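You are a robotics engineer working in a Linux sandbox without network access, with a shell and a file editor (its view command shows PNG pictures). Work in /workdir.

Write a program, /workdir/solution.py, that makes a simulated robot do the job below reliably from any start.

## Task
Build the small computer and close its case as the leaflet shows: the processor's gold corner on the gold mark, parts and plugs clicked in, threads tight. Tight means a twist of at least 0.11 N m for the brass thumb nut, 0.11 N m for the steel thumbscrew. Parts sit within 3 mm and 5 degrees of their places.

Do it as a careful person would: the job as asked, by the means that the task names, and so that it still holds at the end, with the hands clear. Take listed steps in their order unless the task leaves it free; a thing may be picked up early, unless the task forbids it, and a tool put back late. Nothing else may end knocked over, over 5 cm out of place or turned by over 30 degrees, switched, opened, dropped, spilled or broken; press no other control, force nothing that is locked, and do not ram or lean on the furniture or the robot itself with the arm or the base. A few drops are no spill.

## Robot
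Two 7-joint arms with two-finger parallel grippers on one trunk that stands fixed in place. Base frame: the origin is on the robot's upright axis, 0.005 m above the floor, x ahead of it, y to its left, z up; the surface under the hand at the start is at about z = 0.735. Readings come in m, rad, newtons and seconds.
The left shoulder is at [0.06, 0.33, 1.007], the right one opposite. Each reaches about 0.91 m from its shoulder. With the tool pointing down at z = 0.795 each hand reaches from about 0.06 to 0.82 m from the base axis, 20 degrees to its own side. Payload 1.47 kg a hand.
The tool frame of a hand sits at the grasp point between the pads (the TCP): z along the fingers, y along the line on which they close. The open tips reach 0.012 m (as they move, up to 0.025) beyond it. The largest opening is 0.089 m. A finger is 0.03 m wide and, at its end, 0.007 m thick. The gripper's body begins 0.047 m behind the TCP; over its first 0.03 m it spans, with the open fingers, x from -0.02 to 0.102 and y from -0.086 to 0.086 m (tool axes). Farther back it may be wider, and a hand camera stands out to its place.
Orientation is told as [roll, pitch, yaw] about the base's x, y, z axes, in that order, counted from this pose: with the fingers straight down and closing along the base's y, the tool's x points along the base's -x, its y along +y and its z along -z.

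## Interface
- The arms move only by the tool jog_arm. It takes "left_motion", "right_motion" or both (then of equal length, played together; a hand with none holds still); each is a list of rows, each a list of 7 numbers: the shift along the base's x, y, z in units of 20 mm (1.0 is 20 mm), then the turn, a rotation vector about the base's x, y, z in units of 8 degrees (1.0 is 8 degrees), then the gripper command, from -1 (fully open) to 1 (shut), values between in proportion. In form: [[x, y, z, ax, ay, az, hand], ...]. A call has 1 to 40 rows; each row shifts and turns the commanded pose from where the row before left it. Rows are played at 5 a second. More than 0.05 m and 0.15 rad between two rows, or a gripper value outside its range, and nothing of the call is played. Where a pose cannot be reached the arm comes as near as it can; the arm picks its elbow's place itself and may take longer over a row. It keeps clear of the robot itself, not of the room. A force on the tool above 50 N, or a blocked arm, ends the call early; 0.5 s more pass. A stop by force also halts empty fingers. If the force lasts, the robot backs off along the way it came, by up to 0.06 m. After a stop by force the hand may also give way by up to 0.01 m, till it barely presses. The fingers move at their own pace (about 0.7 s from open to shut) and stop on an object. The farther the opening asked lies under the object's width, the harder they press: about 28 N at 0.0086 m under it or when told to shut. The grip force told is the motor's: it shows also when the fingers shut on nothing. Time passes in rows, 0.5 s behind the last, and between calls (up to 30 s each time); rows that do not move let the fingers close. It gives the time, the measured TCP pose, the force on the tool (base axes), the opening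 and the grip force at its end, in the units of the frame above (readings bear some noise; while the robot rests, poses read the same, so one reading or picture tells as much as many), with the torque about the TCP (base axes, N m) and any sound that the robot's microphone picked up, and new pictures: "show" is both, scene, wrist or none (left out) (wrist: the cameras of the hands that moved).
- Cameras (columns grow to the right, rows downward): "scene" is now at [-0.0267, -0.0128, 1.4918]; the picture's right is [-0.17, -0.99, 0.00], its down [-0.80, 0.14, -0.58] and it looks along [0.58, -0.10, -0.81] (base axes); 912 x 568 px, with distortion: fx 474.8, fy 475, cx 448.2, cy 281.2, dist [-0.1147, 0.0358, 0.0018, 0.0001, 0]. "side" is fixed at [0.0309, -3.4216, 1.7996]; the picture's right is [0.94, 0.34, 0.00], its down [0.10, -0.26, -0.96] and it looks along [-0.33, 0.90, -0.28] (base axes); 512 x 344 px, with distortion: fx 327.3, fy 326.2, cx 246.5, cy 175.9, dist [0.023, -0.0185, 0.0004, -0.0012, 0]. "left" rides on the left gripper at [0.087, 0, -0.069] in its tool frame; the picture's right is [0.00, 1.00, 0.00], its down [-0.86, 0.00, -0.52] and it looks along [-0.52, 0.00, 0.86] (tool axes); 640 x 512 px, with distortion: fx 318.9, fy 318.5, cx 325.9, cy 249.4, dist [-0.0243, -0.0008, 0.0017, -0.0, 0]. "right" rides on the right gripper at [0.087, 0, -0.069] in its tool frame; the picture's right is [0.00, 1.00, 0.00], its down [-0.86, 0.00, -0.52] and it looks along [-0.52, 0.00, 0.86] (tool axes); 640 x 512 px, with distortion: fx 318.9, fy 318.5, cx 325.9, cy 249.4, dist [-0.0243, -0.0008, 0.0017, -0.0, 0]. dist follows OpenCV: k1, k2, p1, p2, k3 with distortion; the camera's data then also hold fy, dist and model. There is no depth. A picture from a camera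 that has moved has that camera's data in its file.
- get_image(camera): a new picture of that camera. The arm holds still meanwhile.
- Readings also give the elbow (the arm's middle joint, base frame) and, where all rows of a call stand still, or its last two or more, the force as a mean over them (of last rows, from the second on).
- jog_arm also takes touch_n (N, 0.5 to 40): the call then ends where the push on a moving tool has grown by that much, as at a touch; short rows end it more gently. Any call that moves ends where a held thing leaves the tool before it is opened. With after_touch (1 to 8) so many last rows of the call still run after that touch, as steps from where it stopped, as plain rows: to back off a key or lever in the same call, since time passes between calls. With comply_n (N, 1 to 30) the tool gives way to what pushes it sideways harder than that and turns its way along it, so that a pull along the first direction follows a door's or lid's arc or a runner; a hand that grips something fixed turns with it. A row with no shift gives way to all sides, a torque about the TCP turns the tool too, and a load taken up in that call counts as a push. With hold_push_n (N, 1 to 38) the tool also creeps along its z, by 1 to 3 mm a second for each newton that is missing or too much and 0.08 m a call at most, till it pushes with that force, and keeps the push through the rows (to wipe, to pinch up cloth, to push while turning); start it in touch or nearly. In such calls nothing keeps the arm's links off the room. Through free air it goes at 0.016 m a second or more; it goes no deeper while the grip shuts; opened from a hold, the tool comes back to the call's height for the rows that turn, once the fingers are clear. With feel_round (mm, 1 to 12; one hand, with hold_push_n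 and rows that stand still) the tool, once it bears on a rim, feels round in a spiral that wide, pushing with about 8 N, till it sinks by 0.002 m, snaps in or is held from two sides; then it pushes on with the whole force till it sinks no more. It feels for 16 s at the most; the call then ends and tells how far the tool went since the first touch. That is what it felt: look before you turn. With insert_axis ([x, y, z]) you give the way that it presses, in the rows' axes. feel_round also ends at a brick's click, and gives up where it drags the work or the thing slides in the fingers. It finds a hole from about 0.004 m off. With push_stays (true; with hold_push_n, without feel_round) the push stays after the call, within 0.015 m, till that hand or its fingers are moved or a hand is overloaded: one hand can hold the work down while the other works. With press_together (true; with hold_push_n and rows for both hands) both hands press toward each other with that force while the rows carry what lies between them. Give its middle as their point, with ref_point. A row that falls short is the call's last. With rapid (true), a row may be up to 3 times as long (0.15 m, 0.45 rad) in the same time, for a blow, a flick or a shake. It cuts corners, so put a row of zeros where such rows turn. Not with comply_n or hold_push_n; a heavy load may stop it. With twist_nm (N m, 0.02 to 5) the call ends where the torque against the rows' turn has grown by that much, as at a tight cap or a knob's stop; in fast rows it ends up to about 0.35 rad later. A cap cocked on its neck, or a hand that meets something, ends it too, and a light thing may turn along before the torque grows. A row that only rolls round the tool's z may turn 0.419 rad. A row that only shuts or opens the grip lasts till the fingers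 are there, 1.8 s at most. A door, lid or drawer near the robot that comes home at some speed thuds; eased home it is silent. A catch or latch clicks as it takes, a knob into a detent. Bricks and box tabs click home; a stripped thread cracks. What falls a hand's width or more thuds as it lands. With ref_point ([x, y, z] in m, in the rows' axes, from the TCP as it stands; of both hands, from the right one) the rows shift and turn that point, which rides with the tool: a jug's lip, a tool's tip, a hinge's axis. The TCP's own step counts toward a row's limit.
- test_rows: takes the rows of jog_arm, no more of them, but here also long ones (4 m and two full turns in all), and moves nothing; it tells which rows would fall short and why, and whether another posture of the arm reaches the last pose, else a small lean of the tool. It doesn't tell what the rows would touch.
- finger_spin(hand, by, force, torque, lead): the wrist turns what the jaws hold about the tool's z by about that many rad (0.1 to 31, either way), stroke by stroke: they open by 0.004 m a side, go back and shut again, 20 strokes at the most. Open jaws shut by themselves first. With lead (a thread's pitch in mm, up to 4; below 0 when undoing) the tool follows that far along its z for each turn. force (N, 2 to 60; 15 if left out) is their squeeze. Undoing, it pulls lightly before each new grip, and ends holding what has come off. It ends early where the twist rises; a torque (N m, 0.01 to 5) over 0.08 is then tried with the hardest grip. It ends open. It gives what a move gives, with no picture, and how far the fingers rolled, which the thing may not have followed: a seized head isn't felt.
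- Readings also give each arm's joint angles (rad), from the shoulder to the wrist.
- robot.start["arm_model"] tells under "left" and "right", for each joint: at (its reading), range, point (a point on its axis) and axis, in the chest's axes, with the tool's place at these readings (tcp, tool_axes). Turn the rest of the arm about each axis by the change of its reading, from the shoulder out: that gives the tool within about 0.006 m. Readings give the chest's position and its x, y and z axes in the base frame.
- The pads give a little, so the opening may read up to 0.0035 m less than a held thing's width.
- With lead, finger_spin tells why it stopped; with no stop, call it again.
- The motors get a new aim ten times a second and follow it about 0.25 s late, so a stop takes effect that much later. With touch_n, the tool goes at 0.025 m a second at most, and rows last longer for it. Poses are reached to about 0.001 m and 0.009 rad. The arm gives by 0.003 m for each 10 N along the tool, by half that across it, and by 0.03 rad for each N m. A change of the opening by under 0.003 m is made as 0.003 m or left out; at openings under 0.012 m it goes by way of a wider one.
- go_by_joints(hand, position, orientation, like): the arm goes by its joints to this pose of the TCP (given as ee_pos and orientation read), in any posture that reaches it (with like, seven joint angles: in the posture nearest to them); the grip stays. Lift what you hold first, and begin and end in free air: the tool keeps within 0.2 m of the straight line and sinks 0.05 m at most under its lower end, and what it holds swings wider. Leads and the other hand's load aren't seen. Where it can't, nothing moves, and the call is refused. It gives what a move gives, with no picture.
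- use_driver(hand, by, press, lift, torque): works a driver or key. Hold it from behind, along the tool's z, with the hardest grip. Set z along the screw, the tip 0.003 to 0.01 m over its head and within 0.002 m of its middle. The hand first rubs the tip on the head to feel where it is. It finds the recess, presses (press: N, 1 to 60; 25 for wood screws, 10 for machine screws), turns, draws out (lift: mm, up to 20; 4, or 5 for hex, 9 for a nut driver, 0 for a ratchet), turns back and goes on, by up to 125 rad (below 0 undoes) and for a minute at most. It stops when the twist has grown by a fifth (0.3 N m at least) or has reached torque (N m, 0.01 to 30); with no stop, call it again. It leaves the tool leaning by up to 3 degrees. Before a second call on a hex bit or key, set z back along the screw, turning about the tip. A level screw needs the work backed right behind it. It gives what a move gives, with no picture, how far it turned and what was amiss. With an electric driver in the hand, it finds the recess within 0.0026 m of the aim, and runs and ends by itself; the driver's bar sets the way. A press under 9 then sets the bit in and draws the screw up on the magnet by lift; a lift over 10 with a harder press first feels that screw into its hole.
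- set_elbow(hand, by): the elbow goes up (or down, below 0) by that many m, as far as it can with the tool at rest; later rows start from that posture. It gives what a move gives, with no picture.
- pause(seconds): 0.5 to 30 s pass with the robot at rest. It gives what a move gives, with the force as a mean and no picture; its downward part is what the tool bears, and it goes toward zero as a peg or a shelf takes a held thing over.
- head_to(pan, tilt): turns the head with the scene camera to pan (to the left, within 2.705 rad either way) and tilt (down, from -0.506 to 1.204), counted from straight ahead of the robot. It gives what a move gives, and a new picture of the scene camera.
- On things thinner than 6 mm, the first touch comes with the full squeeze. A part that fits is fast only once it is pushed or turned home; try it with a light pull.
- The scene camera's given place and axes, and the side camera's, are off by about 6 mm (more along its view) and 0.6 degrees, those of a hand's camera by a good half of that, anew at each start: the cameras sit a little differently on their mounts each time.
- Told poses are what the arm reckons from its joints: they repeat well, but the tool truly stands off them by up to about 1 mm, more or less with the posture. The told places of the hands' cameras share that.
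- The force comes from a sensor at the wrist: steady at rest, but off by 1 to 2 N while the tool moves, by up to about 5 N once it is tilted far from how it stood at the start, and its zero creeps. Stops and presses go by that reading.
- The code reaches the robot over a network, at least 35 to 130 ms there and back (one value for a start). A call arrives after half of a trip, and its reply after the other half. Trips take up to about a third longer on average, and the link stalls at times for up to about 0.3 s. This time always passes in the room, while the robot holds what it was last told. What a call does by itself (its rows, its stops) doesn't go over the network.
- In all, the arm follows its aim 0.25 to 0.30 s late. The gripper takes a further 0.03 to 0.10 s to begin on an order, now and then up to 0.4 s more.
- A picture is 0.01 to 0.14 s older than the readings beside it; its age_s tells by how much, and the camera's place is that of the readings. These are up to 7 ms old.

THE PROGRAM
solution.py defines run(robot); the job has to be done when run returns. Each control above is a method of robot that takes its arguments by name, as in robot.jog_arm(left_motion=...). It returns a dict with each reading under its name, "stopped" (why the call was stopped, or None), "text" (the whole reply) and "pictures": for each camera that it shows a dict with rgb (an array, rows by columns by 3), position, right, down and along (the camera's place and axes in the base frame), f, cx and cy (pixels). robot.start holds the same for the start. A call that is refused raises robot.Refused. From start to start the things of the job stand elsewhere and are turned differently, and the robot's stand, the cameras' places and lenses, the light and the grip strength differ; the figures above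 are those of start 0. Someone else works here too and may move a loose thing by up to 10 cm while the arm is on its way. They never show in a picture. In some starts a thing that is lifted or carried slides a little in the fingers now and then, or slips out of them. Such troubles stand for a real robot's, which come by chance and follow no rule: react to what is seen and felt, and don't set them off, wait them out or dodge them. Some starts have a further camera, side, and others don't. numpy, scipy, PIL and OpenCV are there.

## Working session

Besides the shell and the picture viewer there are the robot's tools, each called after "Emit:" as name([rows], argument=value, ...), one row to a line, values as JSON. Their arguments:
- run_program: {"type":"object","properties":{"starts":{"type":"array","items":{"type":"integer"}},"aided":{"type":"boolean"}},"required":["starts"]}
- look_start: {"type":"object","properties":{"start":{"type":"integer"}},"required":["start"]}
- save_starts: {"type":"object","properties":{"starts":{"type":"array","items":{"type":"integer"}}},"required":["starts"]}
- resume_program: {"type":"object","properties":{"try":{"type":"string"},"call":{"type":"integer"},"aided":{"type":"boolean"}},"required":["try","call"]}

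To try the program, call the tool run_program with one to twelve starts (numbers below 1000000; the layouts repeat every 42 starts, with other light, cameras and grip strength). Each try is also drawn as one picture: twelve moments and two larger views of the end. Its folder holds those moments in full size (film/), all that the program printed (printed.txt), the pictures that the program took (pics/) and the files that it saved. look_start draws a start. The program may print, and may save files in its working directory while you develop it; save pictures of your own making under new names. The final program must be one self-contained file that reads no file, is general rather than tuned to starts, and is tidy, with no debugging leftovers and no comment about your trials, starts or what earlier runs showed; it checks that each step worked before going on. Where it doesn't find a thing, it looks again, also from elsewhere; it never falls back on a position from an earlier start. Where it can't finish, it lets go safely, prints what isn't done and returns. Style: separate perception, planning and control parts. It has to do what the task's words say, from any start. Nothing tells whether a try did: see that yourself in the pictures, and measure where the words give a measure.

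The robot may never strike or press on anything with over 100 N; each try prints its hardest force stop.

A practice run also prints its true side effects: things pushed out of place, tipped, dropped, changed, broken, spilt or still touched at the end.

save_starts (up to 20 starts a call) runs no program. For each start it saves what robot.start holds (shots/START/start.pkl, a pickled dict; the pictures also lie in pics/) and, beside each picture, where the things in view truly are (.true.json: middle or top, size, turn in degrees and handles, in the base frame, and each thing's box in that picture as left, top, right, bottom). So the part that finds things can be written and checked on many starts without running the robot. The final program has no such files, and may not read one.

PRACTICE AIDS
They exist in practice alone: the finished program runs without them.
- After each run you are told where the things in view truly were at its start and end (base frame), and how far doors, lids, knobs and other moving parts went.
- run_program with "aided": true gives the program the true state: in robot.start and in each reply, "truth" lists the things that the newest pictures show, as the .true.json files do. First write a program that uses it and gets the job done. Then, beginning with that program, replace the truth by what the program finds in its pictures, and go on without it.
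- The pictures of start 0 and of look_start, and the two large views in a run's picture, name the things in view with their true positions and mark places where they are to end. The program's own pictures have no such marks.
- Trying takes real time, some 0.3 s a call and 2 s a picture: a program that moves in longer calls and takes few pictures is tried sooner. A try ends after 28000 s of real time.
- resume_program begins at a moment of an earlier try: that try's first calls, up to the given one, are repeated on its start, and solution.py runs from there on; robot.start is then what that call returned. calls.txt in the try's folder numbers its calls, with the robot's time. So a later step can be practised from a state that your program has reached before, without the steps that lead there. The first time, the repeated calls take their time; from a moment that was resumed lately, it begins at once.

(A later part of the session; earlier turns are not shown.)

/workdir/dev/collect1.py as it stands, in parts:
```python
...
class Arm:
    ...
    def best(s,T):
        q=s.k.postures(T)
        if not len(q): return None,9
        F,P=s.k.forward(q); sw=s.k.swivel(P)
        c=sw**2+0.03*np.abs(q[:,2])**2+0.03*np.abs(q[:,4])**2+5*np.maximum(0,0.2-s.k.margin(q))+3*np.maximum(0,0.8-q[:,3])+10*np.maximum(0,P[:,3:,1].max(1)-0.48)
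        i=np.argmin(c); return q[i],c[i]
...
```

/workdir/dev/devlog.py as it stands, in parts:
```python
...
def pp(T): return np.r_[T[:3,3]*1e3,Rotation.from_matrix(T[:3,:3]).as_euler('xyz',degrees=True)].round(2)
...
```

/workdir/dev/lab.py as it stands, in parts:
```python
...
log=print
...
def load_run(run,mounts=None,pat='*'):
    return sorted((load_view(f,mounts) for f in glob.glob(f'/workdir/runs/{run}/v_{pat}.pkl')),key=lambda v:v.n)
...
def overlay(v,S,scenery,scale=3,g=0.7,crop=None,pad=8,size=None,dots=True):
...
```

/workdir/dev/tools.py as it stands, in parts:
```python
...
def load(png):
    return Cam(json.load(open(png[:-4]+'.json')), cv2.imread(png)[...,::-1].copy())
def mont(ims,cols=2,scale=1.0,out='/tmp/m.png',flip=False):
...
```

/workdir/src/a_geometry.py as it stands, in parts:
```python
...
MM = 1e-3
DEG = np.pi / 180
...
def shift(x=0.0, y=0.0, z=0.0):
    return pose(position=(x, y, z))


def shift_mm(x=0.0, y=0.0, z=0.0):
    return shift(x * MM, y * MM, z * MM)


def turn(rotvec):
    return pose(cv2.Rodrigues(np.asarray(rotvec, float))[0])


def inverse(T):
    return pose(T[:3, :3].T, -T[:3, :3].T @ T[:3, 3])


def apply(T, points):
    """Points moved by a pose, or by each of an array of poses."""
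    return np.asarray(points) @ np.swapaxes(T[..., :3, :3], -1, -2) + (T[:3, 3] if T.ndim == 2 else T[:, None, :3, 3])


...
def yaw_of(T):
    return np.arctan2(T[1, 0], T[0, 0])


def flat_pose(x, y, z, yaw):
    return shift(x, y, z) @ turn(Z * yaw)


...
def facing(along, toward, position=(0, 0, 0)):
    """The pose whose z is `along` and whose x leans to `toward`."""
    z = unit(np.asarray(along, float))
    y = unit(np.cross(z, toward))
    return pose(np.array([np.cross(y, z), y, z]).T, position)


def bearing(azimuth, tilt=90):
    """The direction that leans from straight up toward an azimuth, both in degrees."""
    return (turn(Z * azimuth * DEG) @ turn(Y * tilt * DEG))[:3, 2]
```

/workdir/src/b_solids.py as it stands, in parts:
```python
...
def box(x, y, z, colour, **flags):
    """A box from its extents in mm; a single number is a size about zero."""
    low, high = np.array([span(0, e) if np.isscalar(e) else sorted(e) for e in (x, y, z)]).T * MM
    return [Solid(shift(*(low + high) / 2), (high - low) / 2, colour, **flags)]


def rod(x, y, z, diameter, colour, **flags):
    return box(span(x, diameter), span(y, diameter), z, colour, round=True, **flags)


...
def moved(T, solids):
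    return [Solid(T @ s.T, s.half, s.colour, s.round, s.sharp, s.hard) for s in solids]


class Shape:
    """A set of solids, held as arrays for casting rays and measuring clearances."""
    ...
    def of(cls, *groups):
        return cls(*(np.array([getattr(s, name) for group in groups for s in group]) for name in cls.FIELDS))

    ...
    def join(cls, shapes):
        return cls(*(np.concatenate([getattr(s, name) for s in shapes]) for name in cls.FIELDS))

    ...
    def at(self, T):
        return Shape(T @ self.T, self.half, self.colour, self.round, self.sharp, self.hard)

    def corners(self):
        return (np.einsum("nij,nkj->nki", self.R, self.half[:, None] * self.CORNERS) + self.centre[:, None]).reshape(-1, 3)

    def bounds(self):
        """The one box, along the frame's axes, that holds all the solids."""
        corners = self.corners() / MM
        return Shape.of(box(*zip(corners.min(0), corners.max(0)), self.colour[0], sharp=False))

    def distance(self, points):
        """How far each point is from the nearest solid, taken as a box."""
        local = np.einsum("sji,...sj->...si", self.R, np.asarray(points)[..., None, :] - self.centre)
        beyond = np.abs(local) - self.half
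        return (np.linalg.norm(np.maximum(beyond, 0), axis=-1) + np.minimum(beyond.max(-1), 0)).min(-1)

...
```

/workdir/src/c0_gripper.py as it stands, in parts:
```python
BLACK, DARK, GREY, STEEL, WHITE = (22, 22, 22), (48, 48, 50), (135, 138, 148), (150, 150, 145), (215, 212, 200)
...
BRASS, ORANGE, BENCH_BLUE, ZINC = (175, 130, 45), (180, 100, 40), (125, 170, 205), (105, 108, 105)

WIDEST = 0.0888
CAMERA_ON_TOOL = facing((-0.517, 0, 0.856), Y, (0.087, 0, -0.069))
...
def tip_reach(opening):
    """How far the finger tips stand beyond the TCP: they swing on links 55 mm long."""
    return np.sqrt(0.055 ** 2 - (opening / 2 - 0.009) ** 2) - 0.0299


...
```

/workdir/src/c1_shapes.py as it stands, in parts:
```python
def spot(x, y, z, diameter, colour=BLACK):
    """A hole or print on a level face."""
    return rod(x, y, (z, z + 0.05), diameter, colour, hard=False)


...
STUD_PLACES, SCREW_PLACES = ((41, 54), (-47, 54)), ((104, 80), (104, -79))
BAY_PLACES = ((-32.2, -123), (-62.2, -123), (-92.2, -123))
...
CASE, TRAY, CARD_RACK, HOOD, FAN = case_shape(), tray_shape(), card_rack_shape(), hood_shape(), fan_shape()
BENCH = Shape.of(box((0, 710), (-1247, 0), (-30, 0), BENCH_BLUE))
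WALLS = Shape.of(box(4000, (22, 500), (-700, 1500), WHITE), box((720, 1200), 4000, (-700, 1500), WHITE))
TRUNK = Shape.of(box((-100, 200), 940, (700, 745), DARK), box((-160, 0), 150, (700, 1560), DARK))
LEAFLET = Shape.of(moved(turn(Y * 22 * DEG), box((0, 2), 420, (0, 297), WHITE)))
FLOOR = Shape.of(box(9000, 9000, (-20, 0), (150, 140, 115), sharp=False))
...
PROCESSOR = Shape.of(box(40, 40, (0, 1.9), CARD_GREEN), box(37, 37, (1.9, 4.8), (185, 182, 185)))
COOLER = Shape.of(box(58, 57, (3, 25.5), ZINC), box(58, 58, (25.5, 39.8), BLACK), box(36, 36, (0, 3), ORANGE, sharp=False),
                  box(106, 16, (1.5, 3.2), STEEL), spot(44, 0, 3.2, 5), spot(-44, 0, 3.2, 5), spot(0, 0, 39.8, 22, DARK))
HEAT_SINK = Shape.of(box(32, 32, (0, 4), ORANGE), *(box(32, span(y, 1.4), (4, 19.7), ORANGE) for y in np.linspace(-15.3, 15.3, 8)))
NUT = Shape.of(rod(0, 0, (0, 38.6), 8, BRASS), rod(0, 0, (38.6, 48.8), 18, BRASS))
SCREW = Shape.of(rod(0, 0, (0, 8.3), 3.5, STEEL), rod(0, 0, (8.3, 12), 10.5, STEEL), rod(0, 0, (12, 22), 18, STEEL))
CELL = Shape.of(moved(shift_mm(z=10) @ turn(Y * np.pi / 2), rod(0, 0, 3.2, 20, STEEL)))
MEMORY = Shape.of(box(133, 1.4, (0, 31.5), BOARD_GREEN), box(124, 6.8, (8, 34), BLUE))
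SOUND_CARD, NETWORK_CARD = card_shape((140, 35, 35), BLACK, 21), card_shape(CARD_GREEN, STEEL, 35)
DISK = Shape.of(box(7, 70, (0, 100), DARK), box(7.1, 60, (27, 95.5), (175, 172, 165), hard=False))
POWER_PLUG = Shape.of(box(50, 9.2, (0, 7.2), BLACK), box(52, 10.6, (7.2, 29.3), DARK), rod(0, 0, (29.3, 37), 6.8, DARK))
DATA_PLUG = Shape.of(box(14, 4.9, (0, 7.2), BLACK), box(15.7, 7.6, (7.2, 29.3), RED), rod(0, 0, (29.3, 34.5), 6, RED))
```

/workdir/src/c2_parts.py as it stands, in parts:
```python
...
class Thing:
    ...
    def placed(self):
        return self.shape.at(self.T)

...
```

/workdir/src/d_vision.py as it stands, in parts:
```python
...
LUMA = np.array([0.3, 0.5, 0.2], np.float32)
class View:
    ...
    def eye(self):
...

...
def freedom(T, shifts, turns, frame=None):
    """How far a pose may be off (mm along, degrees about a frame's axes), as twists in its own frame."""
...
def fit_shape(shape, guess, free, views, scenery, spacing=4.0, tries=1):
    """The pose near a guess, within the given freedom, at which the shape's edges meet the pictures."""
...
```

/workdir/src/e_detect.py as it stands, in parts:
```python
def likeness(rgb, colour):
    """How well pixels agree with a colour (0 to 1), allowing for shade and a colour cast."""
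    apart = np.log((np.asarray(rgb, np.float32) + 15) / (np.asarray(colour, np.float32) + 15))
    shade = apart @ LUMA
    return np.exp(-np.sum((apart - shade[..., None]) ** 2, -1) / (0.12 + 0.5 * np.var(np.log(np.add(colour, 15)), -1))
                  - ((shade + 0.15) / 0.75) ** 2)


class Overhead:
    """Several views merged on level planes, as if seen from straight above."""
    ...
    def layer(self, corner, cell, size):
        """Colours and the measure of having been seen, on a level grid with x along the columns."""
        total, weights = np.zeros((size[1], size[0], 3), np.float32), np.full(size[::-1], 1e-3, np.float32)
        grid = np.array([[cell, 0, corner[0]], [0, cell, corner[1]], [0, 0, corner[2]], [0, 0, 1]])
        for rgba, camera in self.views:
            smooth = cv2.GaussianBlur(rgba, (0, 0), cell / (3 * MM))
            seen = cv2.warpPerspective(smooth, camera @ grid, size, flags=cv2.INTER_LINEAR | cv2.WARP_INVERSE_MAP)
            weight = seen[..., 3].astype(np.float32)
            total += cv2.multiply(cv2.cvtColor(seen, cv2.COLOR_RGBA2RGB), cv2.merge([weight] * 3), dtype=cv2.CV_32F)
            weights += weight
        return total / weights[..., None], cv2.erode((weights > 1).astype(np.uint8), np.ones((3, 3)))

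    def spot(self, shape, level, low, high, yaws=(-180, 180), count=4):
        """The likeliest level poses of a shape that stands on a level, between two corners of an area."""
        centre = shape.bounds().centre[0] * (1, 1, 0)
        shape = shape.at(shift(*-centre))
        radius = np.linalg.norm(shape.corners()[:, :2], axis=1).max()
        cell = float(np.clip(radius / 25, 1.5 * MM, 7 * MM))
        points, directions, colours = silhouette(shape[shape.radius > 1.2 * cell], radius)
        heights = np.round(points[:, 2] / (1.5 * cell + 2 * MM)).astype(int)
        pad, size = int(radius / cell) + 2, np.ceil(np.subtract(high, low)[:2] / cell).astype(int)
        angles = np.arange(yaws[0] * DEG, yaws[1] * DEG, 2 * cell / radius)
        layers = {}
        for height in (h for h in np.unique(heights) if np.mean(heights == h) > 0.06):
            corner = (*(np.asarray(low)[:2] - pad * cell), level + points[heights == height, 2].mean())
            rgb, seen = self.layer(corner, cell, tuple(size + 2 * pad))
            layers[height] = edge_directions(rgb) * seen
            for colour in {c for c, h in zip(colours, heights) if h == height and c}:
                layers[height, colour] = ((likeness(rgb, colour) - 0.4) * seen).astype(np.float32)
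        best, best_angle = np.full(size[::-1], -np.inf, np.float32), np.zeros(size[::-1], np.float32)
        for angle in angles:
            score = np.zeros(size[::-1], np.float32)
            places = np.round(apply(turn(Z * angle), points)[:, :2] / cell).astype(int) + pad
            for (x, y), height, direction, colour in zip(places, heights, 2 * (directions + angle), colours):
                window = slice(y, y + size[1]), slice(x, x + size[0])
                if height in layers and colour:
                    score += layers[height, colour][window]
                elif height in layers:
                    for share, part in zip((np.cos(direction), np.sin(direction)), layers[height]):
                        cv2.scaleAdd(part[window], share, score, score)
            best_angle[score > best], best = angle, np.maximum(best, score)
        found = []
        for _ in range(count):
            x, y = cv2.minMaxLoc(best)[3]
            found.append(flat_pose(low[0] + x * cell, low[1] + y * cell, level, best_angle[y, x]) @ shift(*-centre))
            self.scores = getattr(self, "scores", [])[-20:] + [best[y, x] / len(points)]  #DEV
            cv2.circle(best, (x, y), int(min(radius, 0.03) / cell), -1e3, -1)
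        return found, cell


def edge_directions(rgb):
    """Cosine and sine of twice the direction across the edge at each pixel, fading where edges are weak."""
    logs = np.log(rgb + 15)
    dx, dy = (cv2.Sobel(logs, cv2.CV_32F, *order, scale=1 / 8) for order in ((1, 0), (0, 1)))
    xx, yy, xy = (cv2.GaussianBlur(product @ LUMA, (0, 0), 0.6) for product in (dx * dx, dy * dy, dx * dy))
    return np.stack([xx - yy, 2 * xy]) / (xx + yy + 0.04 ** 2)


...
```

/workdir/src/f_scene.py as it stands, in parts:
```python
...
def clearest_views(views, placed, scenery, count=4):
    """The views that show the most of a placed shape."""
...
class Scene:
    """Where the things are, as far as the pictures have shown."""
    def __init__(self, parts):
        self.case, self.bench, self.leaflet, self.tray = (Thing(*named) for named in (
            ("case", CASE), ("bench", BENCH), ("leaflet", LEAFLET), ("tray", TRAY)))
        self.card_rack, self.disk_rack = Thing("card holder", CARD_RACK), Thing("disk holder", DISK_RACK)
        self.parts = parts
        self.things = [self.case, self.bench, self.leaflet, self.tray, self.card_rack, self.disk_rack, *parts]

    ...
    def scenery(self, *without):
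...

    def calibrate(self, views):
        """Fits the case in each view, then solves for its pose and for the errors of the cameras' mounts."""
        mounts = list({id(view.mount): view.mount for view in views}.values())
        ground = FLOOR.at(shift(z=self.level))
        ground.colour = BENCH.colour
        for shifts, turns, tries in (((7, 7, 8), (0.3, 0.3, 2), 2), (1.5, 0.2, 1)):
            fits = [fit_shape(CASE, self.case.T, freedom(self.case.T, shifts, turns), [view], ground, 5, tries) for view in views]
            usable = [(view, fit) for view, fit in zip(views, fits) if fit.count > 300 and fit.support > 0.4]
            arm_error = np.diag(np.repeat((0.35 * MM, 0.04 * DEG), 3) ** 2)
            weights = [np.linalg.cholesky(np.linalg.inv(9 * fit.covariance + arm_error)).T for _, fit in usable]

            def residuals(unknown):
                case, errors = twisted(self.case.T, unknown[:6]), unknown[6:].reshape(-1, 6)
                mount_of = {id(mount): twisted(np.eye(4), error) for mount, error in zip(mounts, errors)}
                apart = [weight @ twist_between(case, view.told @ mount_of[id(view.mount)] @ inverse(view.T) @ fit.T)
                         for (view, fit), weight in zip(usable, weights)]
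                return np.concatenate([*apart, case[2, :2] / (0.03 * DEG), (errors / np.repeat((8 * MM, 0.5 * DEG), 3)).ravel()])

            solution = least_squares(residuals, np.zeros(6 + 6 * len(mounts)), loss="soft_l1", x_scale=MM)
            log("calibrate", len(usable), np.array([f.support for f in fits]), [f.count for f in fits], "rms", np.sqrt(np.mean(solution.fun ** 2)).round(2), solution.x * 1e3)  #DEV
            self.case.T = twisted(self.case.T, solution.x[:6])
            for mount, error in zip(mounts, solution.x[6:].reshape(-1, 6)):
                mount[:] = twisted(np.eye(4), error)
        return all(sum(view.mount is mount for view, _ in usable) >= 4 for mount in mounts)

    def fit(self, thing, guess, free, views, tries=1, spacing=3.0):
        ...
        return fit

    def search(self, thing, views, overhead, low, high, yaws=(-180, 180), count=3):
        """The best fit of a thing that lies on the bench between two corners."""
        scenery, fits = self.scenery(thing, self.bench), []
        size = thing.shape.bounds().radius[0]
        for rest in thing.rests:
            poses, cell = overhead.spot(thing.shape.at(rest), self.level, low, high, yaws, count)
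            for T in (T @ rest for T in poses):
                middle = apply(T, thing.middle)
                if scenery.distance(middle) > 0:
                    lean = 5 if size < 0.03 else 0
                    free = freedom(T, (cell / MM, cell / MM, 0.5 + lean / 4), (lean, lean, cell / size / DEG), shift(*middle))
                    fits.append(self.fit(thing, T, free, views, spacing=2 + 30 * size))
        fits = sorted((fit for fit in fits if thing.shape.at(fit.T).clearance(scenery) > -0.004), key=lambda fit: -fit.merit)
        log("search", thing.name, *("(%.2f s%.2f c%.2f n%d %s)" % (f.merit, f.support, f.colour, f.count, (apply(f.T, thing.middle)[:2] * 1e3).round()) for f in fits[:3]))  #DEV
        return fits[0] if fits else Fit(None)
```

View /tmp/m.png

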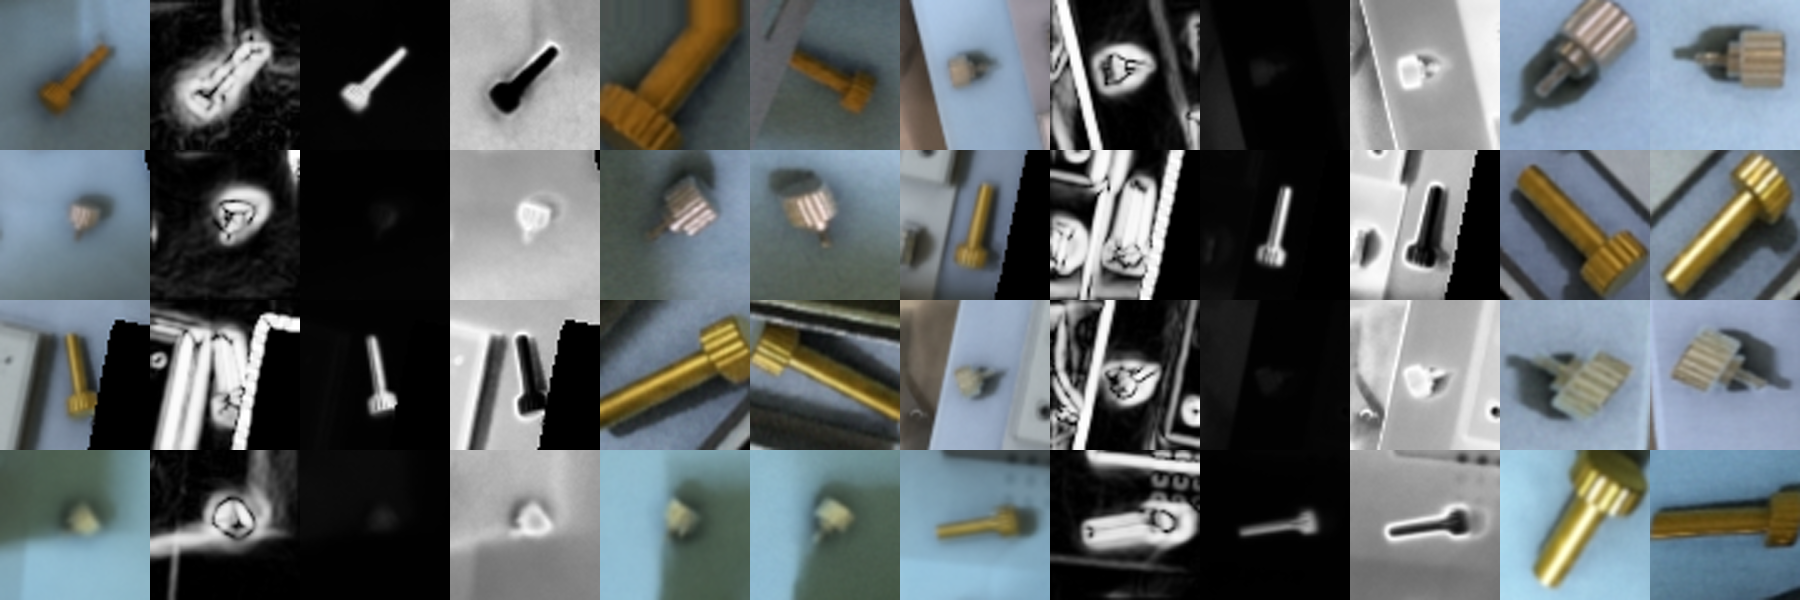

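```bash
cd /workdir && export OMP_NUM_THREADS=1 OPENBLAS_NUM_THREADS=1; python3 - <<'E'
s=open('src/e_detect.py').read()
s=s.replace("cv2.erode((weights > 1).astype(np.uint8), np.ones((3, 3)))","cv2.erode((weights > 1).astype(np.uint8), np.ones((5, 5))).astype(np.float32)")
s=s.replace('''            layers[height] = edge_directions(rgb) * seen
''','''            layers[height] = [standing_out(part, seen, 9) for part in edge_directions(rgb)]
''')
s=s.replace("((likeness(rgb, colour) - 0.4) * seen).astype(np.float32)","standing_out(likeness(rgb, colour) - likeness(rgb, BENCH_BLUE), seen, 3 * pad)")
s=s.replace("(xx + yy + 0.04 ** 2)","(xx + yy + 0.06 ** 2)")
s=s.replace('''def edge_directions''','''def standing_out(values, seen, width):
    """Values less their mean round about, where they were seen."""
    around = cv2.blur(values * seen, (width, width)) / (cv2.blur(seen, (width, width)) + 1e-3)
    return ((values - around) * seen).astype(np.float32)


def edge_directions''')
s=s.replace('''    def spot(self, shape, level, low, high, yaws=(-180, 180), count=4):
        """The likeliest level poses of a shape that stands on a level, between two corners of an area."""''','''    def spot(self, shape, level, low, high, yaws=(-180, 180), count=1, allowed=lambda T: True):
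        """The likeliest allowed poses of a shape that stands on a level, between two corners of an area."""''')
a=s.index('        for _ in range(count):'); b=s.index('        return found, cell')
s=s[:a]+'''        while len(found) < count and best.max() > 0:
            x, y = cv2.minMaxLoc(best)[3]
            T = flat_pose(low[0] + x * cell, low[1] + y * cell, level, best_angle[y, x]) @ shift(*-centre)
            if allowed(T):
                found.append(T)
                self.scores = getattr(self, "scores", [])[-20:] + [best[y, x] / len(points)]  #DEV
            cv2.circle(best, (x, y), int(min(radius, 0.03) / cell), 0, -1)
'''+s[b:]
s=s.replace('''    return np.exp(-np.sum((apart - shade[..., None]) ** 2, -1) / (0.12 + 0.5 * np.var(np.log(np.add(colour, 15)), -1))
                  - ((shade + 0.15) / 0.75) ** 2)''','''    leeway = (0.04 + 0.4 * np.var(np.log(np.add(colour, 15)), -1)).astype(np.float32)
    return np.exp(-((apart * apart) @ LUMA - shade * shade) / leeway - ((shade + 0.15) / 0.75) ** 2)''')
open('src/e_detect.py','w').write(s)
s=open('src/f_scene.py').read()
a=s.index('        for rest in thing.rests:'); b=s.index('        fits = sorted')
s=s[:a]+'''        for rest in thing.rests:
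            def on_free_bench(T):
                middle = apply(T @ rest, thing.middle)
                return scenery.distance(middle) > 0 and self.bench.placed.distance((*middle[:2], self.level - MM)) < 0

            poses, cell = overhead.spot(thing.shape.at(rest), self.level, low, high, yaws, count, on_free_bench)
            log("  spots", [(apply(T @ rest, thing.middle)[:2] * 1e3).round().astype(int).tolist() for T in poses], np.array(overhead.scores[-len(poses):]))  #DEV
            for T in (T @ rest for T in poses):
                lean = 5 if size < 0.03 else 0
                free = freedom(T, (cell / MM, cell / MM, 0.5 + lean / 4), (lean, lean, lean + cell / size / DEG), shift(*apply(T, thing.middle)))
                fits.append(self.fit(thing, T, free, views, spacing=2 + 30 * size))
'''+s[b:]
open('src/f_scene.py','w').write(s)
s=open('src/c1_shapes.py').read()
s=s.replace("SCREW = Shape.of(rod(0, 0, (0, 8.3), 3.5, STEEL), rod(0, 0, (8.3, 12), 10.5, STEEL), rod(0, 0, (12, 22), 18, STEEL))","SCREW = Shape.of(rod(0, 0, (0, 8.3), 3.5, NICKEL), rod(0, 0, (8.3, 12), 10.5, NICKEL), rod(0, 0, (12, 22), 18, NICKEL))")
open('src/c1_shapes.py','w').write(s)
s=open('src/c0_gripper.py').read()
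s=s.replace("WIDEST =","NICKEL = (150, 142, 125)\nWIDEST =")
open('src/c0_gripper.py','w').write(s)
E
cat > /tmp/t4.py <<'E'
exec(open('/workdir/dev/lab.py').read())
RUNS={int(r.split('start')[1]):os.path.basename(r) for r in sorted(glob.glob('runs/00[68]_*'))}
ims=[]
for i in (1,3,4,6,7,9,10,11):
    M,C=pickle.load(open(f'runs/{RUNS[i]}/cal.pkl','rb')); V=load_run(RUNS[i],M); V=[v for v in V if v.tag=='survey']
    sc=Shape.join([FLOOR,CASE.at(C),BENCH.at(C@shift(-.242,.645))]); best=None
    for x in (0.22,0.26,0.3):
      for y in (0.32,0.37,0.42):
        for yaw in (-6,6):
            T=C@flat_pose(x,y,0,yaw*DEG); f=fit_shape(LEAFLET,T,freedom(T,(12,15,0),(0,2,4),C@shift(x,y)),[v for v in V if v.eye[0]>0.6 and v.eye[1]>-.2],sc,8,2)
            if best is None or f.support>best.support: best=f
    print(i,best.support,best.count,pp(inverse(C)@best.T)); v=[v for v in V if v.eye[0]>0.6 and v.eye[1]>.1][0]
    ims.append(overlay(v,LEAFLET.at(best.T),sc,0.7,1,(0,0,640,320)))
mont(ims,4,1)
E
python3 /tmp/t4.py
```

```text
1 0.7581617739203875 124 [230.17 341.13   0.     0.6    4.92   7.89]
3 0.5452399809391528 101 [307.83 300.46   0.     0.75   6.91   6.33]
4 0.61809242801467 103 [246.13 305.98   0.     0.23   5.34  -1.13]
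6 0.5978551595124658 105 [230.3  397.98   0.     0.39   6.02   1.42]
7 0.722679653161634 135 [209.47 287.7    0.     0.48   6.89   2.04]
9 0.7841236543022334 79 [198.47 404.11   0.    -0.7    6.58  -6.21]
10 0.6831226737005814 121 [236.42 325.77  -0.    -0.3    6.49   0.65]
11 0.5286494667350754 103 [223.52 381.91  -0.    -0.42   4.64  -4.4 ]
```

View /tmp/m.png

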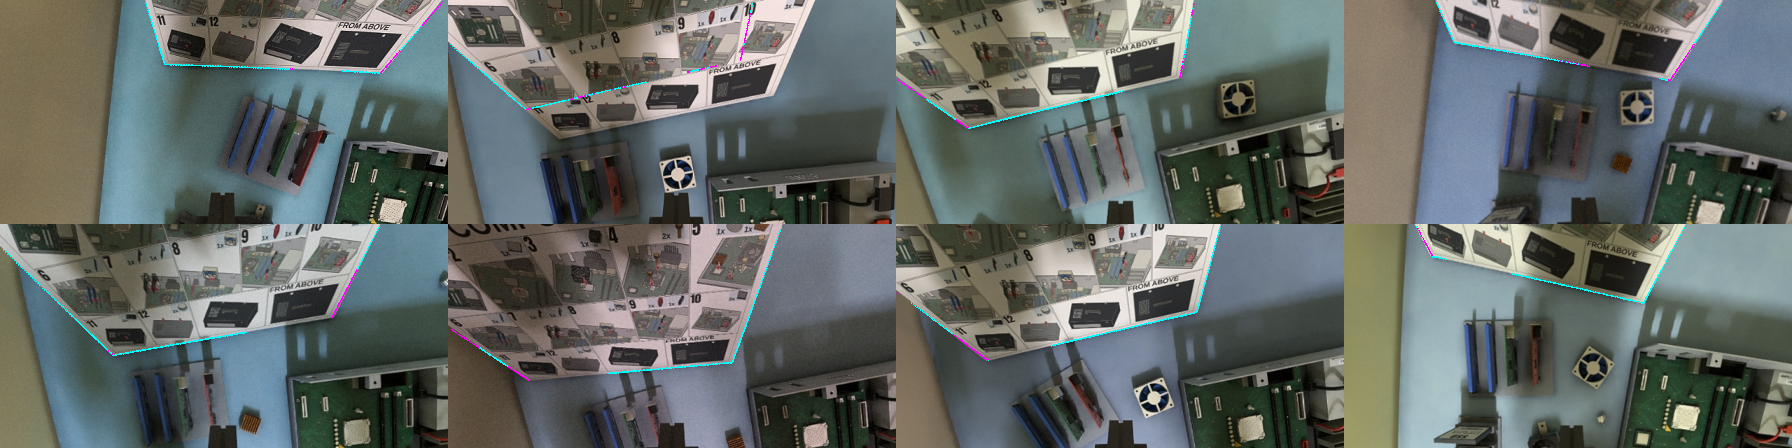

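```bash
cd /workdir && export OMP_NUM_THREADS=1 OPENBLAS_NUM_THREADS=1; cat > /tmp/t5.py <<'E'
exec(open('/workdir/dev/lab.py').read())
RUNS={int(r.split('start')[1]):os.path.basename(r) for r in sorted(glob.glob('runs/00[68]_*'))}
G={1:(230,341,7.9),4:(246,306,-1.1),6:(230,398,1.4),7:(209,288,2),9:(198,404,-6.2),10:(236,326,.6)}
D={}
for i in G:
    M,C=pickle.load(open(f'runs/{RUNS[i]}/cal.pkl','rb')); D[i]=C,load_run(RUNS[i],M)
for tilt in (12,15,18,22,26):
  out=[]
  for w in (400,404,408,412,416):
    L=Shape.of(moved(turn(Y*tilt*DEG),box((0,2),w,(0,290),WHITE))); s=[]
    for i,(x,y,a) in G.items():
        C,V=D[i]; sc=Shape.join([FLOOR,CASE.at(C),BENCH.at(C@shift(-.242,.645))]); T=C@flat_pose(x*MM,y*MM,0,a*DEG)
        s.append(fit_shape(L,T,freedom(T,(4,6,0),(0,0,1)),[v for v in V if v.tag=='survey'],sc,8,1).support)
    out.append(np.mean(s))
  print(tilt,np.array(out))
E
python3 /tmp/t5.py
```

```text
12 [0.43 0.44 0.42 0.43 0.43]
15 [0.42 0.44 0.43 0.43 0.44]
18 [0.43 0.42 0.44 0.44 0.44]
22 [0.46 0.44 0.44 0.43 0.45]
26 [0.53 0.5  0.49 0.49 0.48]
```

```bash
cd /workdir && export OMP_NUM_THREADS=1 OPENBLAS_NUM_THREADS=1; sed -i 's/(12,15,18,22,26)/(28,30,32,35)/; s/(400,404,408,412,416)/(408,412,416,420,424,428)/' /tmp/t5.py; python3 /tmp/t5.py
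```

```text
28 [0.55 0.55 0.53 0.57 0.56 0.54]
30 [0.57 0.58 0.56 0.62 0.58 0.55]
32 [0.52 0.55 0.52 0.55 0.53 0.51]
35 [0.5  0.49 0.46 0.48 0.47 0.47]
```

```bash
cd /workdir
sed -i 's/turn(Y \* 22 \* DEG)/turn(Y * 30 * DEG)/' src/c1_shapes.py
cat > src/c2_parts.py <<'E'
@dataclass(eq=False)
class Grip:
    """A pose of the tool in a part's frame, and the part's width between the pads."""
    T: np.ndarray
    width: float
    cost: float = 0.0


@dataclass(eq=False)
class Thing:
    name: str
    shape: Shape
    tilts: tuple = ((0, 0),)
    T: np.ndarray = None

    def __post_init__(self):
        self.bounds = self.shape.bounds()
        self.middle, self.size = self.bounds.centre[0], self.bounds.radius[0]

    @property
    def placed(self):
        return self.shape.at(self.T)

    def rests(self):
        """The poses in which it lies on a level: tipped about x, then y, by each pair of degrees in `tilts`."""
        poses = [turn(Y * about_y * DEG) @ turn(X * about_x * DEG) for about_x, about_y in self.tilts]
        return [shift(z=-self.shape.at(T).corners()[:, 2].min()) @ T for T in poses]


@dataclass(eq=False)
class Part(Thing):
    seat: np.ndarray = None      # where it belongs, in the case's frame
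    depth: float = 0.0           # how far above its seat it meets the rim
    push: float = 0.0            # the most force that it is pressed home with
    pitch: float = 0.0           # of its thread, in mm
    twins: tuple = (np.eye(4),)  # the turns that leave it looking the same
    grips: tuple = ()            # grips that can seat it
    spare_grips: tuple = ()      # grips that can only lift it
    home: tuple = None           # the thing that holds it at first, and its pose there
    tethered: bool = False
    seated: bool = False


def pinch(tips, along, closing, width, cost=0.0):
    """The two grips, one for each side of the camera, that put the finger tips at a point (mm)."""
    tcp = np.array(tips) * MM - along * tip_reach(width * MM)
    return [Grip(facing(along, side * np.cross(closing, along), tcp), width * MM, cost) for side in (1, -1)]


def turns(count, axis=Z, height=0):
    return [shift_mm(z=height) @ turn(axis * 2 * np.pi * k / count) @ shift_mm(z=-height) for k in range(count)]


def parts_in_order():
    """The parts in the order of the leaflet."""
    processor = Part("processor", PROCESSOR, seat=shift_mm(-3, 54, 21.7), depth=3.2 * MM, push=5,
                     grips=pinch((0, 0, 2.0), -Z, Y, 37) + pinch((0, 0, 2.0), -Z, X, 37), home=("tray", shift_mm(z=16)))
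    cooler = Part("cooler", COOLER, seat=shift_mm(-3, 54, 26.5), depth=12.6 * MM, push=8, twins=turns(2),
                  grips=pinch((0, 0, 24), -Z, Y, 58) + pinch((0, 0, 24), -Z, X, 58, 0.3))
    nuts = [Part(f"{name} thumb nut", NUT, ((0, 82.7),), seat=shift_mm(x, y, 29.7), depth=10.9 * MM, pitch=0.7, twins=turns(12),
                 grips=pinch((0, 0, 39.5), -Z, Y, 18),
                 spare_grips=pinch((3, 0, 20), bearing(0, 97.3), Y, 8) + pinch((3, 0, 6), bearing(0, 97.3), Y, 8, 0.3)
                 + [grip for y in (-11, 0, 11) for grip in pinch((2.5, y, 24.4), X, Z, 48.8, 1)])
            for name, (x, y) in zip(("rear", "front"), STUD_PLACES)]
    cell = Part("clock cell", CELL, seat=shift_mm(-85, 77, 16.5), depth=7.2 * MM, push=38, twins=turns(2),
                grips=pinch((0, 0, 11.5), -Z, X, 3.2), home=("tray", shift_mm(0, -57, 4)))
    sink = Part("heat sink", HEAT_SINK, seat=shift_mm(-60, 130, 17), depth=3.3 * MM, push=38, twins=turns(2),
                grips=pinch((0, 0, 8), -Z, Y, 32) + pinch((0, 0, 8), -Z, X, 32, 0.1))
    memory = [Part(f"{name} memory module", MEMORY, seat=shift_mm(-3, y, 16.5), depth=17 * MM, push=38,
                   grips=pinch((0, 0, 19), -Z, Y, 6.8), home=("card holder", shift_mm(0, place, 4.5)))
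              for name, y, place in (("left", 2, 25), ("right", -22, 63))]
    cards = [Part(name, shape, seat=shift_mm(62, y, 16.5), depth=7.8 * MM, push=38,
                  grips=pinch((-2, 0, 48), -Z, Y, 1.6), home=("card holder", shift_mm(0, place, 4.5)))
             for name, shape, y, place in (("sound card", SOUND_CARD, 111, -60), ("network card", NETWORK_CARD, 151, -14))]
    fan = Part("case fan", FAN, ((0, 0), (0, -90), (0, 90)), seat=shift_mm(98.3, 28, 48), depth=26 * MM, push=38, twins=turns(4, X, 30),
               grips=pinch((-6, 0, 47), -bearing(180, 8), Y, 60),
               spare_grips=pinch((-2, 0, 24), -X, Y, 60) + pinch((2, 0, 24), X, Y, 60))
    plugs = [Part(name, shape, seat=shift_mm(x, -49, 16.5), depth=6.9 * MM, push=38, tethered=True,
                  grips=pinch((0, -8.5, 13), -bearing(-90, 45), X, width),
                  home=("case", shift_mm(place, -159, height) @ turn(X * -np.pi / 2)))
             for name, shape, x, width, place, height in (("data plug", DATA_PLUG, -60, 15.7, 6.5, 49.3),
                                                          ("power plug", POWER_PLUG, 22, 52, 57, 50.7))]
    disks = [Part(f"{name} disk", DISK, seat=shift_mm(x, y, 6), depth=42 * MM, push=38, twins=turns(2),
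                  grips=pinch((0, 0, 78), -Z, X, 7), home=("disk holder", shift_mm(place, 0, 5)))
             for name, (x, y), place in zip(("rear", "middle", "front"), BAY_PLACES, (-40, 0, 40))]
    hood = Part("hood", HOOD, seat=shift_mm(0, 0.5, 5), depth=23 * MM, push=10, grips=pinch((-10, 0, 128), -Z, X, 17.4))
    screws = [Part(f"{name} thumbscrew", SCREW, ((0, 90), (0, 59)), seat=shift_mm(x, y, 115), depth=8.3 * MM, pitch=0.8, twins=turns(12),
                   grips=pinch((0, 0, 17.5), -Z, Y, 18),
                   spare_grips=pinch((6, 0, 0.5), X, Y, 18)
                   + [grip for lean in (90, 105) for grip in pinch((3, 0, 16), bearing(0, lean), Y, 18, 0.5)])
              for name, (x, y) in zip(("left", "right"), SCREW_PLACES)]
    return [processor, cooler, *nuts, cell, sink, *memory, *cards, fan, *plugs, *disks, hood, *screws]
E
python3 - <<'E'
s=open('/workdir/src/f_scene.py').read()
s=s.replace('''        self.parts = parts
''','''        self.parts, self.hood = parts, next(part for part in parts if part.shape is HOOD)
''')
s=s.replace('''    def calibrate(self, views):''','''    def obstacles(self, *without):
        """Coarse boxes for the arms to keep off; until the case is found, room for any layout."""
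        if self.case.T is None:
            walls = [WALLS[:1].at(flat_pose(x, 0.5, 0.7, yaw * DEG)) for x, yaw in ((0.1, 16), (0.65, -16))]
            return Shape.join([TRUNK, *walls, Shape.of(box((150, 2000), 3000, (0, 900), GREY), box((720, 2000), 3000, (0, 1010), GREY))])
        boxes = [TRUNK, WALLS.at(self.bench.T), CASE_BULK.at(self.case.T)]
        if self.hood.T is None or self.disk_rack.T is None:
            boxes.append(BENCH.at(self.bench.T @ shift(z=0.16)))
        return Shape.join(boxes + [thing.placed if len(thing.shape) == 1 else thing.bounds.at(thing.T)
                                   for thing in self.things[1:] if thing.T is not None and thing not in without])

    def area(self, x, y, reach):
        """Two corners of a square about a point of the case's frame."""
        return apply(self.case.T, (x, y, 0)) - reach, apply(self.case.T, (x, y, 0)) + reach

    def find_case(self, views):
        """Finds the case roughly; the bench and the leaflet get a first place beside it."""
        ground = Shape.of(box(9000, 9000, (700, 725), BENCH_BLUE))
        poses = Overhead(views, [TRUNK]).spot(CASE, BENCH_HEIGHT, (0.3, -0.35), (0.85, 0.35), (-35, 35), 3)[0]
        fits = [fit_shape(CASE, T, freedom(T, (7, 7, 9), (0.3, 0.3, 2)), clearest_views(views, CASE.at(T), ground, 1), ground, 5, 2)
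                for T in poses]
        log("find_case", [(round(fit.support, 2), fit.count) for fit in fits])  #DEV
        for fit in fits:
            if fit.support > 0.4 and fit.count > 500:
                self.case.T = flat_pose(*fit.T[:3, 3], yaw_of(fit.T))
                self.bench.T, self.leaflet.T = self.case.T @ BENCH_BY_CASE, self.case.T @ shift(0.18, 0.33)
                return True
        return False

    def calibrate(self, views):''')
s=s.replace("        size = thing.shape.bounds().radius[0]\n","").replace("size < 0.03","thing.size < 0.03").replace("cell / size","cell / thing.size").replace("30 * size","30 * thing.size")
s=s.replace('''            for T in (T @ rest for T in poses):
''','''            about = shift(*apply(rest, thing.middle))
            for T in (T @ about @ way_round @ inverse(about) @ rest for T in poses for way_round in turns(ways)):
''').replace("yaws=(-180, 180), count=3):","yaws=(-180, 180), count=3, ways=1):")
s=s.replace('''"""The best fit of a thing that lies on the bench between two corners."""''','''"""The best fit of a thing that lies on the bench between two corners, each spot tried some ways round."""''')
s+='''
    def find_fixtures(self, views):
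        """Finds the bench, the leaflet, the hood and the holders, with the parts that stand in them."""
        self.bench.T, self.leaflet.T = self.case.T @ BENCH_BY_CASE, None
        self.bench.T = fit_shape(BENCH, self.bench.T, freedom(self.bench.T, (8, 8, 0), (0, 0, 0.3), self.case.T), views,
                                 Shape.join([self.scenery(self.bench), TRUNK]), 12).T
        guesses = [self.case.T @ shift(x, y) for x in (0.2, 0.24) for y in (0.27, 0.32, 0.37, 0.42)]
        self.leaflet.T = max((self.fit(self.leaflet, T, freedom(T, (12, 15, 0), (0, 0, 5)), views, 2, 8) for T in guesses),
                             key=lambda fit: fit.support).T
        overhead, yaw = Overhead(views, [TRUNK, self.case.placed, self.leaflet.placed]), yaw_of(self.case.T) / DEG
        for thing, area, leeway in ((self.hood, self.area(0, -0.4, 0.35), 180), (self.tray, self.area(-0.165, 0, 0.15), 15),
                                    (self.card_rack, self.area(0.1, 0.35, 0.3), 75), (self.disk_rack, self.area(0, 0.35, 0.3), 90)):
            held = [part.shape.at(part.home[1]) for part in self.parts if part.home and part.home[0] == thing.name]
            if thing.T is None:
                fit = self.search(Thing(thing.name, Shape.join([thing.shape, *held])), views, overhead, *area,
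                                  (yaw - leeway, yaw + leeway), 2, 1 + (leeway == 180))
                thing.T = fit.T if fit.support > 0.25 else None
        holders = {thing.name: thing.T for thing in self.things}
        for part in self.parts:
            if part.home and holders[part.home[0]] is not None:
                part.T = holders[part.home[0]] @ part.home[1]
        return all(thing.T is not None for thing in (self.hood, self.tray, self.card_rack, self.disk_rack))

    def find_loose(self, parts, views, area=((0.15, -0.75), (1.0, 0.8))):
        """Finds parts that lie on the bench; one that is not found is left without a place."""
        for part in parts:
            part.T = None
        known = self.scenery(self.bench)
        overhead = Overhead(views, [TRUNK, known[known.corners()[:, 2].reshape(-1, 8).max(1) > self.level + 0.022]])
        for part in sorted(parts, key=lambda part: -part.size):
            small = part.size < 0.02
            fit = self.search(part, views, overhead, *area, count=4 if small else 3, ways=6 if small else 1 + (part is self.hood))
            part.T = fit.T if fit.merit > LEAST_MERIT else None
'''
s='''BENCH_HEIGHT = 0.738
BENCH_BY_CASE = shift_mm(-242, 645)
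LEAST_MERIT = 0.25


'''+s
open('/workdir/src/f_scene.py','w').write(s)
s=open('/workdir/src/c1_shapes.py').read()
s=s.replace("BENCH = ","CASE_BULK = Shape.of(box(235, 345, (0, 50), GREY), box((83, 117), 340, (0, 122), GREY), box((-40, 83), (-165, -50), (0, 85), GREY))\nBENCH = ",1)
open('/workdir/src/c1_shapes.py','w').write(s)
E
cat > dev/t_survey.py <<'E'
exec(open('/workdir/dev/lab.py').read())
cv2.setNumThreads(1)
RUNS={int(r.split('start')[1]):os.path.basename(r) for r in sorted(glob.glob('runs/00[68]_*'))}
for i in map(int,sys.argv[1:]):
    M,C=pickle.load(open(f'runs/{RUNS[i]}/cal.pkl','rb')); V=load_run(RUNS[i],M); print('== start',i)
    S=Scene(parts_in_order()); S.case.T=C; t=time.time()
    S.find_fixtures(V); t1=time.time(); loose=[p for p in S.parts if p.T is None]; S.find_loose(loose,V)
    print('time',round(t1-t),round(time.time()-t1),'leaflet',pp(inverse(C)@S.leaflet.T)[[0,1,5]],'missing',[p.name for p in S.things if p.T is None])
    ims=[]
    for p in [p for p in loose if p.pitch or p.name=='case fan']+[S.hood]:
        if p.T is None: ims.append(np.zeros((9,9,3),np.uint8)); continue
        v=clearest_views(V,p.placed,S.scenery(p),1)[0]; ims.append(overlay(v,p.placed,S.scenery(p),size=150))
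    mont(ims,6,1,f'/tmp/s{i}.png')
    pickle.dump([th.T for th in S.things],open(f'runs/{RUNS[i]}/found.pkl','wb'))
E
export OMP_NUM_THREADS=1 OPENBLAS_NUM_THREADS=1; (python3 dev/t_survey.py 0 1 2 3 4 5 > /tmp/a.txt & python3 dev/t_survey.py 6 7 8 9 10 11 > /tmp/b.txt; wait); cat /tmp/a.txt /tmp/b.txt | grep -E "^time|^search right thumbs" | cut -c1-150; python3 -c "
import sys; sys.path.insert(0,'dev')
from tools import *
mont([f'/tmp/s{i}.png' for i in range(12)],2,1)"
```

```text
Traceback (most recent call last):
  File "/workdir/dev/t_survey.py", line 7, in <module>
    S.find_fixtures(V); t1=time.time(); loose=[p for p in S.parts if p.T is None]; S.find_loose(loose,V)
    ~~~~~~~~~~~~~~~^^^
  File "/workdir/src/f_scene.py", line 145, in find_fixtures
    fit = self.search(Thing(thing.name, Shape.join([thing.shape, *held])), views, overhead, *area,
  File "/workdir/src/f_scene.py", line 116, in search
    for rest in thing.rests:
                ^^^^^^^^^^^
TypeError: 'method' object is not iterable
Traceback (most recent call last):
  File "/workdir/dev/t_survey.py", line 7, in <module>
    S.find_fixtures(V); t1=time.time(); loose=[p for p in S.parts if p.T is None]; S.find_loose(loose,V)
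    ~~~~~~~~~~~~~~~^^^
  File "/workdir/src/f_scene.py", line 145, in find_fixtures
    fit = self.search(Thing(thing.name, Shape.join([thing.shape, *held])), views, overhead, *area,
  File "/workdir/src/f_scene.py", line 116, in search
    for rest in thing.rests:
                ^^^^^^^^^^^
TypeError: 'method' object is not iterable
[ WARN:0@0.009] global loadsave.cpp:275 findDecoder imread_('/tmp/s0.png'): can't open/read file: check file path/integrity
[ WARN:0@0.009] global loadsave.cpp:275 findDecoder imread_('/tmp/s1.png'): can't open/read file: check file path/integrity
[ WARN:0@0.009] global loadsave.cpp:275 findDecoder imread_('/tmp/s2.png'): can't open/read file: check file path/integrity
[ WARN:0@0.009] global loadsave.cpp:275 findDecoder imread_('/tmp/s3.png'): can't open/read file: check file path/integrity
[ WARN:0@0.009] global loadsave.cpp:275 findDecoder imread_('/tmp/s4.png'): can't open/read file: check file path/integrity
[ WARN:0@0.009] global loadsave.cpp:275 findDecoder imread_('/tmp/s5.png'): can't open/read file: check file path/integrity
[ WARN:0@0.009] global loadsave.cpp:275 findDecoder imread_('/tmp/s6.png'): can't open/read file: check file path/integrity
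[ WARN:0@0.009] global loadsave.cpp:275 findDecoder imread_('/tmp/s7.png'): can't open/read file: check file path/integrity
[ WARN:0@0.009] global loadsave.cpp:275 findDecoder imread_('/tmp/s8.png'): can't open/read file: check file path/integrity
[ WARN:0@0.009] global loadsave.cpp:275 findDecoder imread_('/tmp/s9.png'): can't open/read file: check file path/integrity
[ WARN:0@0.009] global loadsave.cpp:275 findDecoder imread_('/tmp/s10.png'): can't open/read file: check file path/integrity
[ WARN:0@0.009] global loadsave.cpp:275 findDecoder imread_('/tmp/s11.png'): can't open/read file: check file path/integrity
Traceback (most recent call last):
  File "<string>", line 4, in <module>
    mont([f'/tmp/s{i}.png' for i in range(12)],2,1)
    ~~~~^^^^^^^^^^^^^^^^^^^^^^^^^^^^^^^^^^^^^^^^^^^
  File "/workdir/dev/tools.py", line 22, in mont
    ims=[cv2.resize(i,None,fx=scale,fy=scale,interpolation=cv2.INTER_CUBIC if scale>1 else cv2.INTER_AREA) for i in ims]
         ~~~~~~~~~~^^^^^^^^^^^^^^^^^^^^^^^^^^^^^^^^^^^^^^^^^^^^^^^^^^^^^^^^^^^^^^^^^^^^^^^^^^^^^^^^^^^^^^^
cv2.error: OpenCV(4.12.0) /io/opencv/modules/imgproc/src/resize.cpp:4208: error: (-215:Assertion failed) !ssize.empty() in function 'resize'
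```

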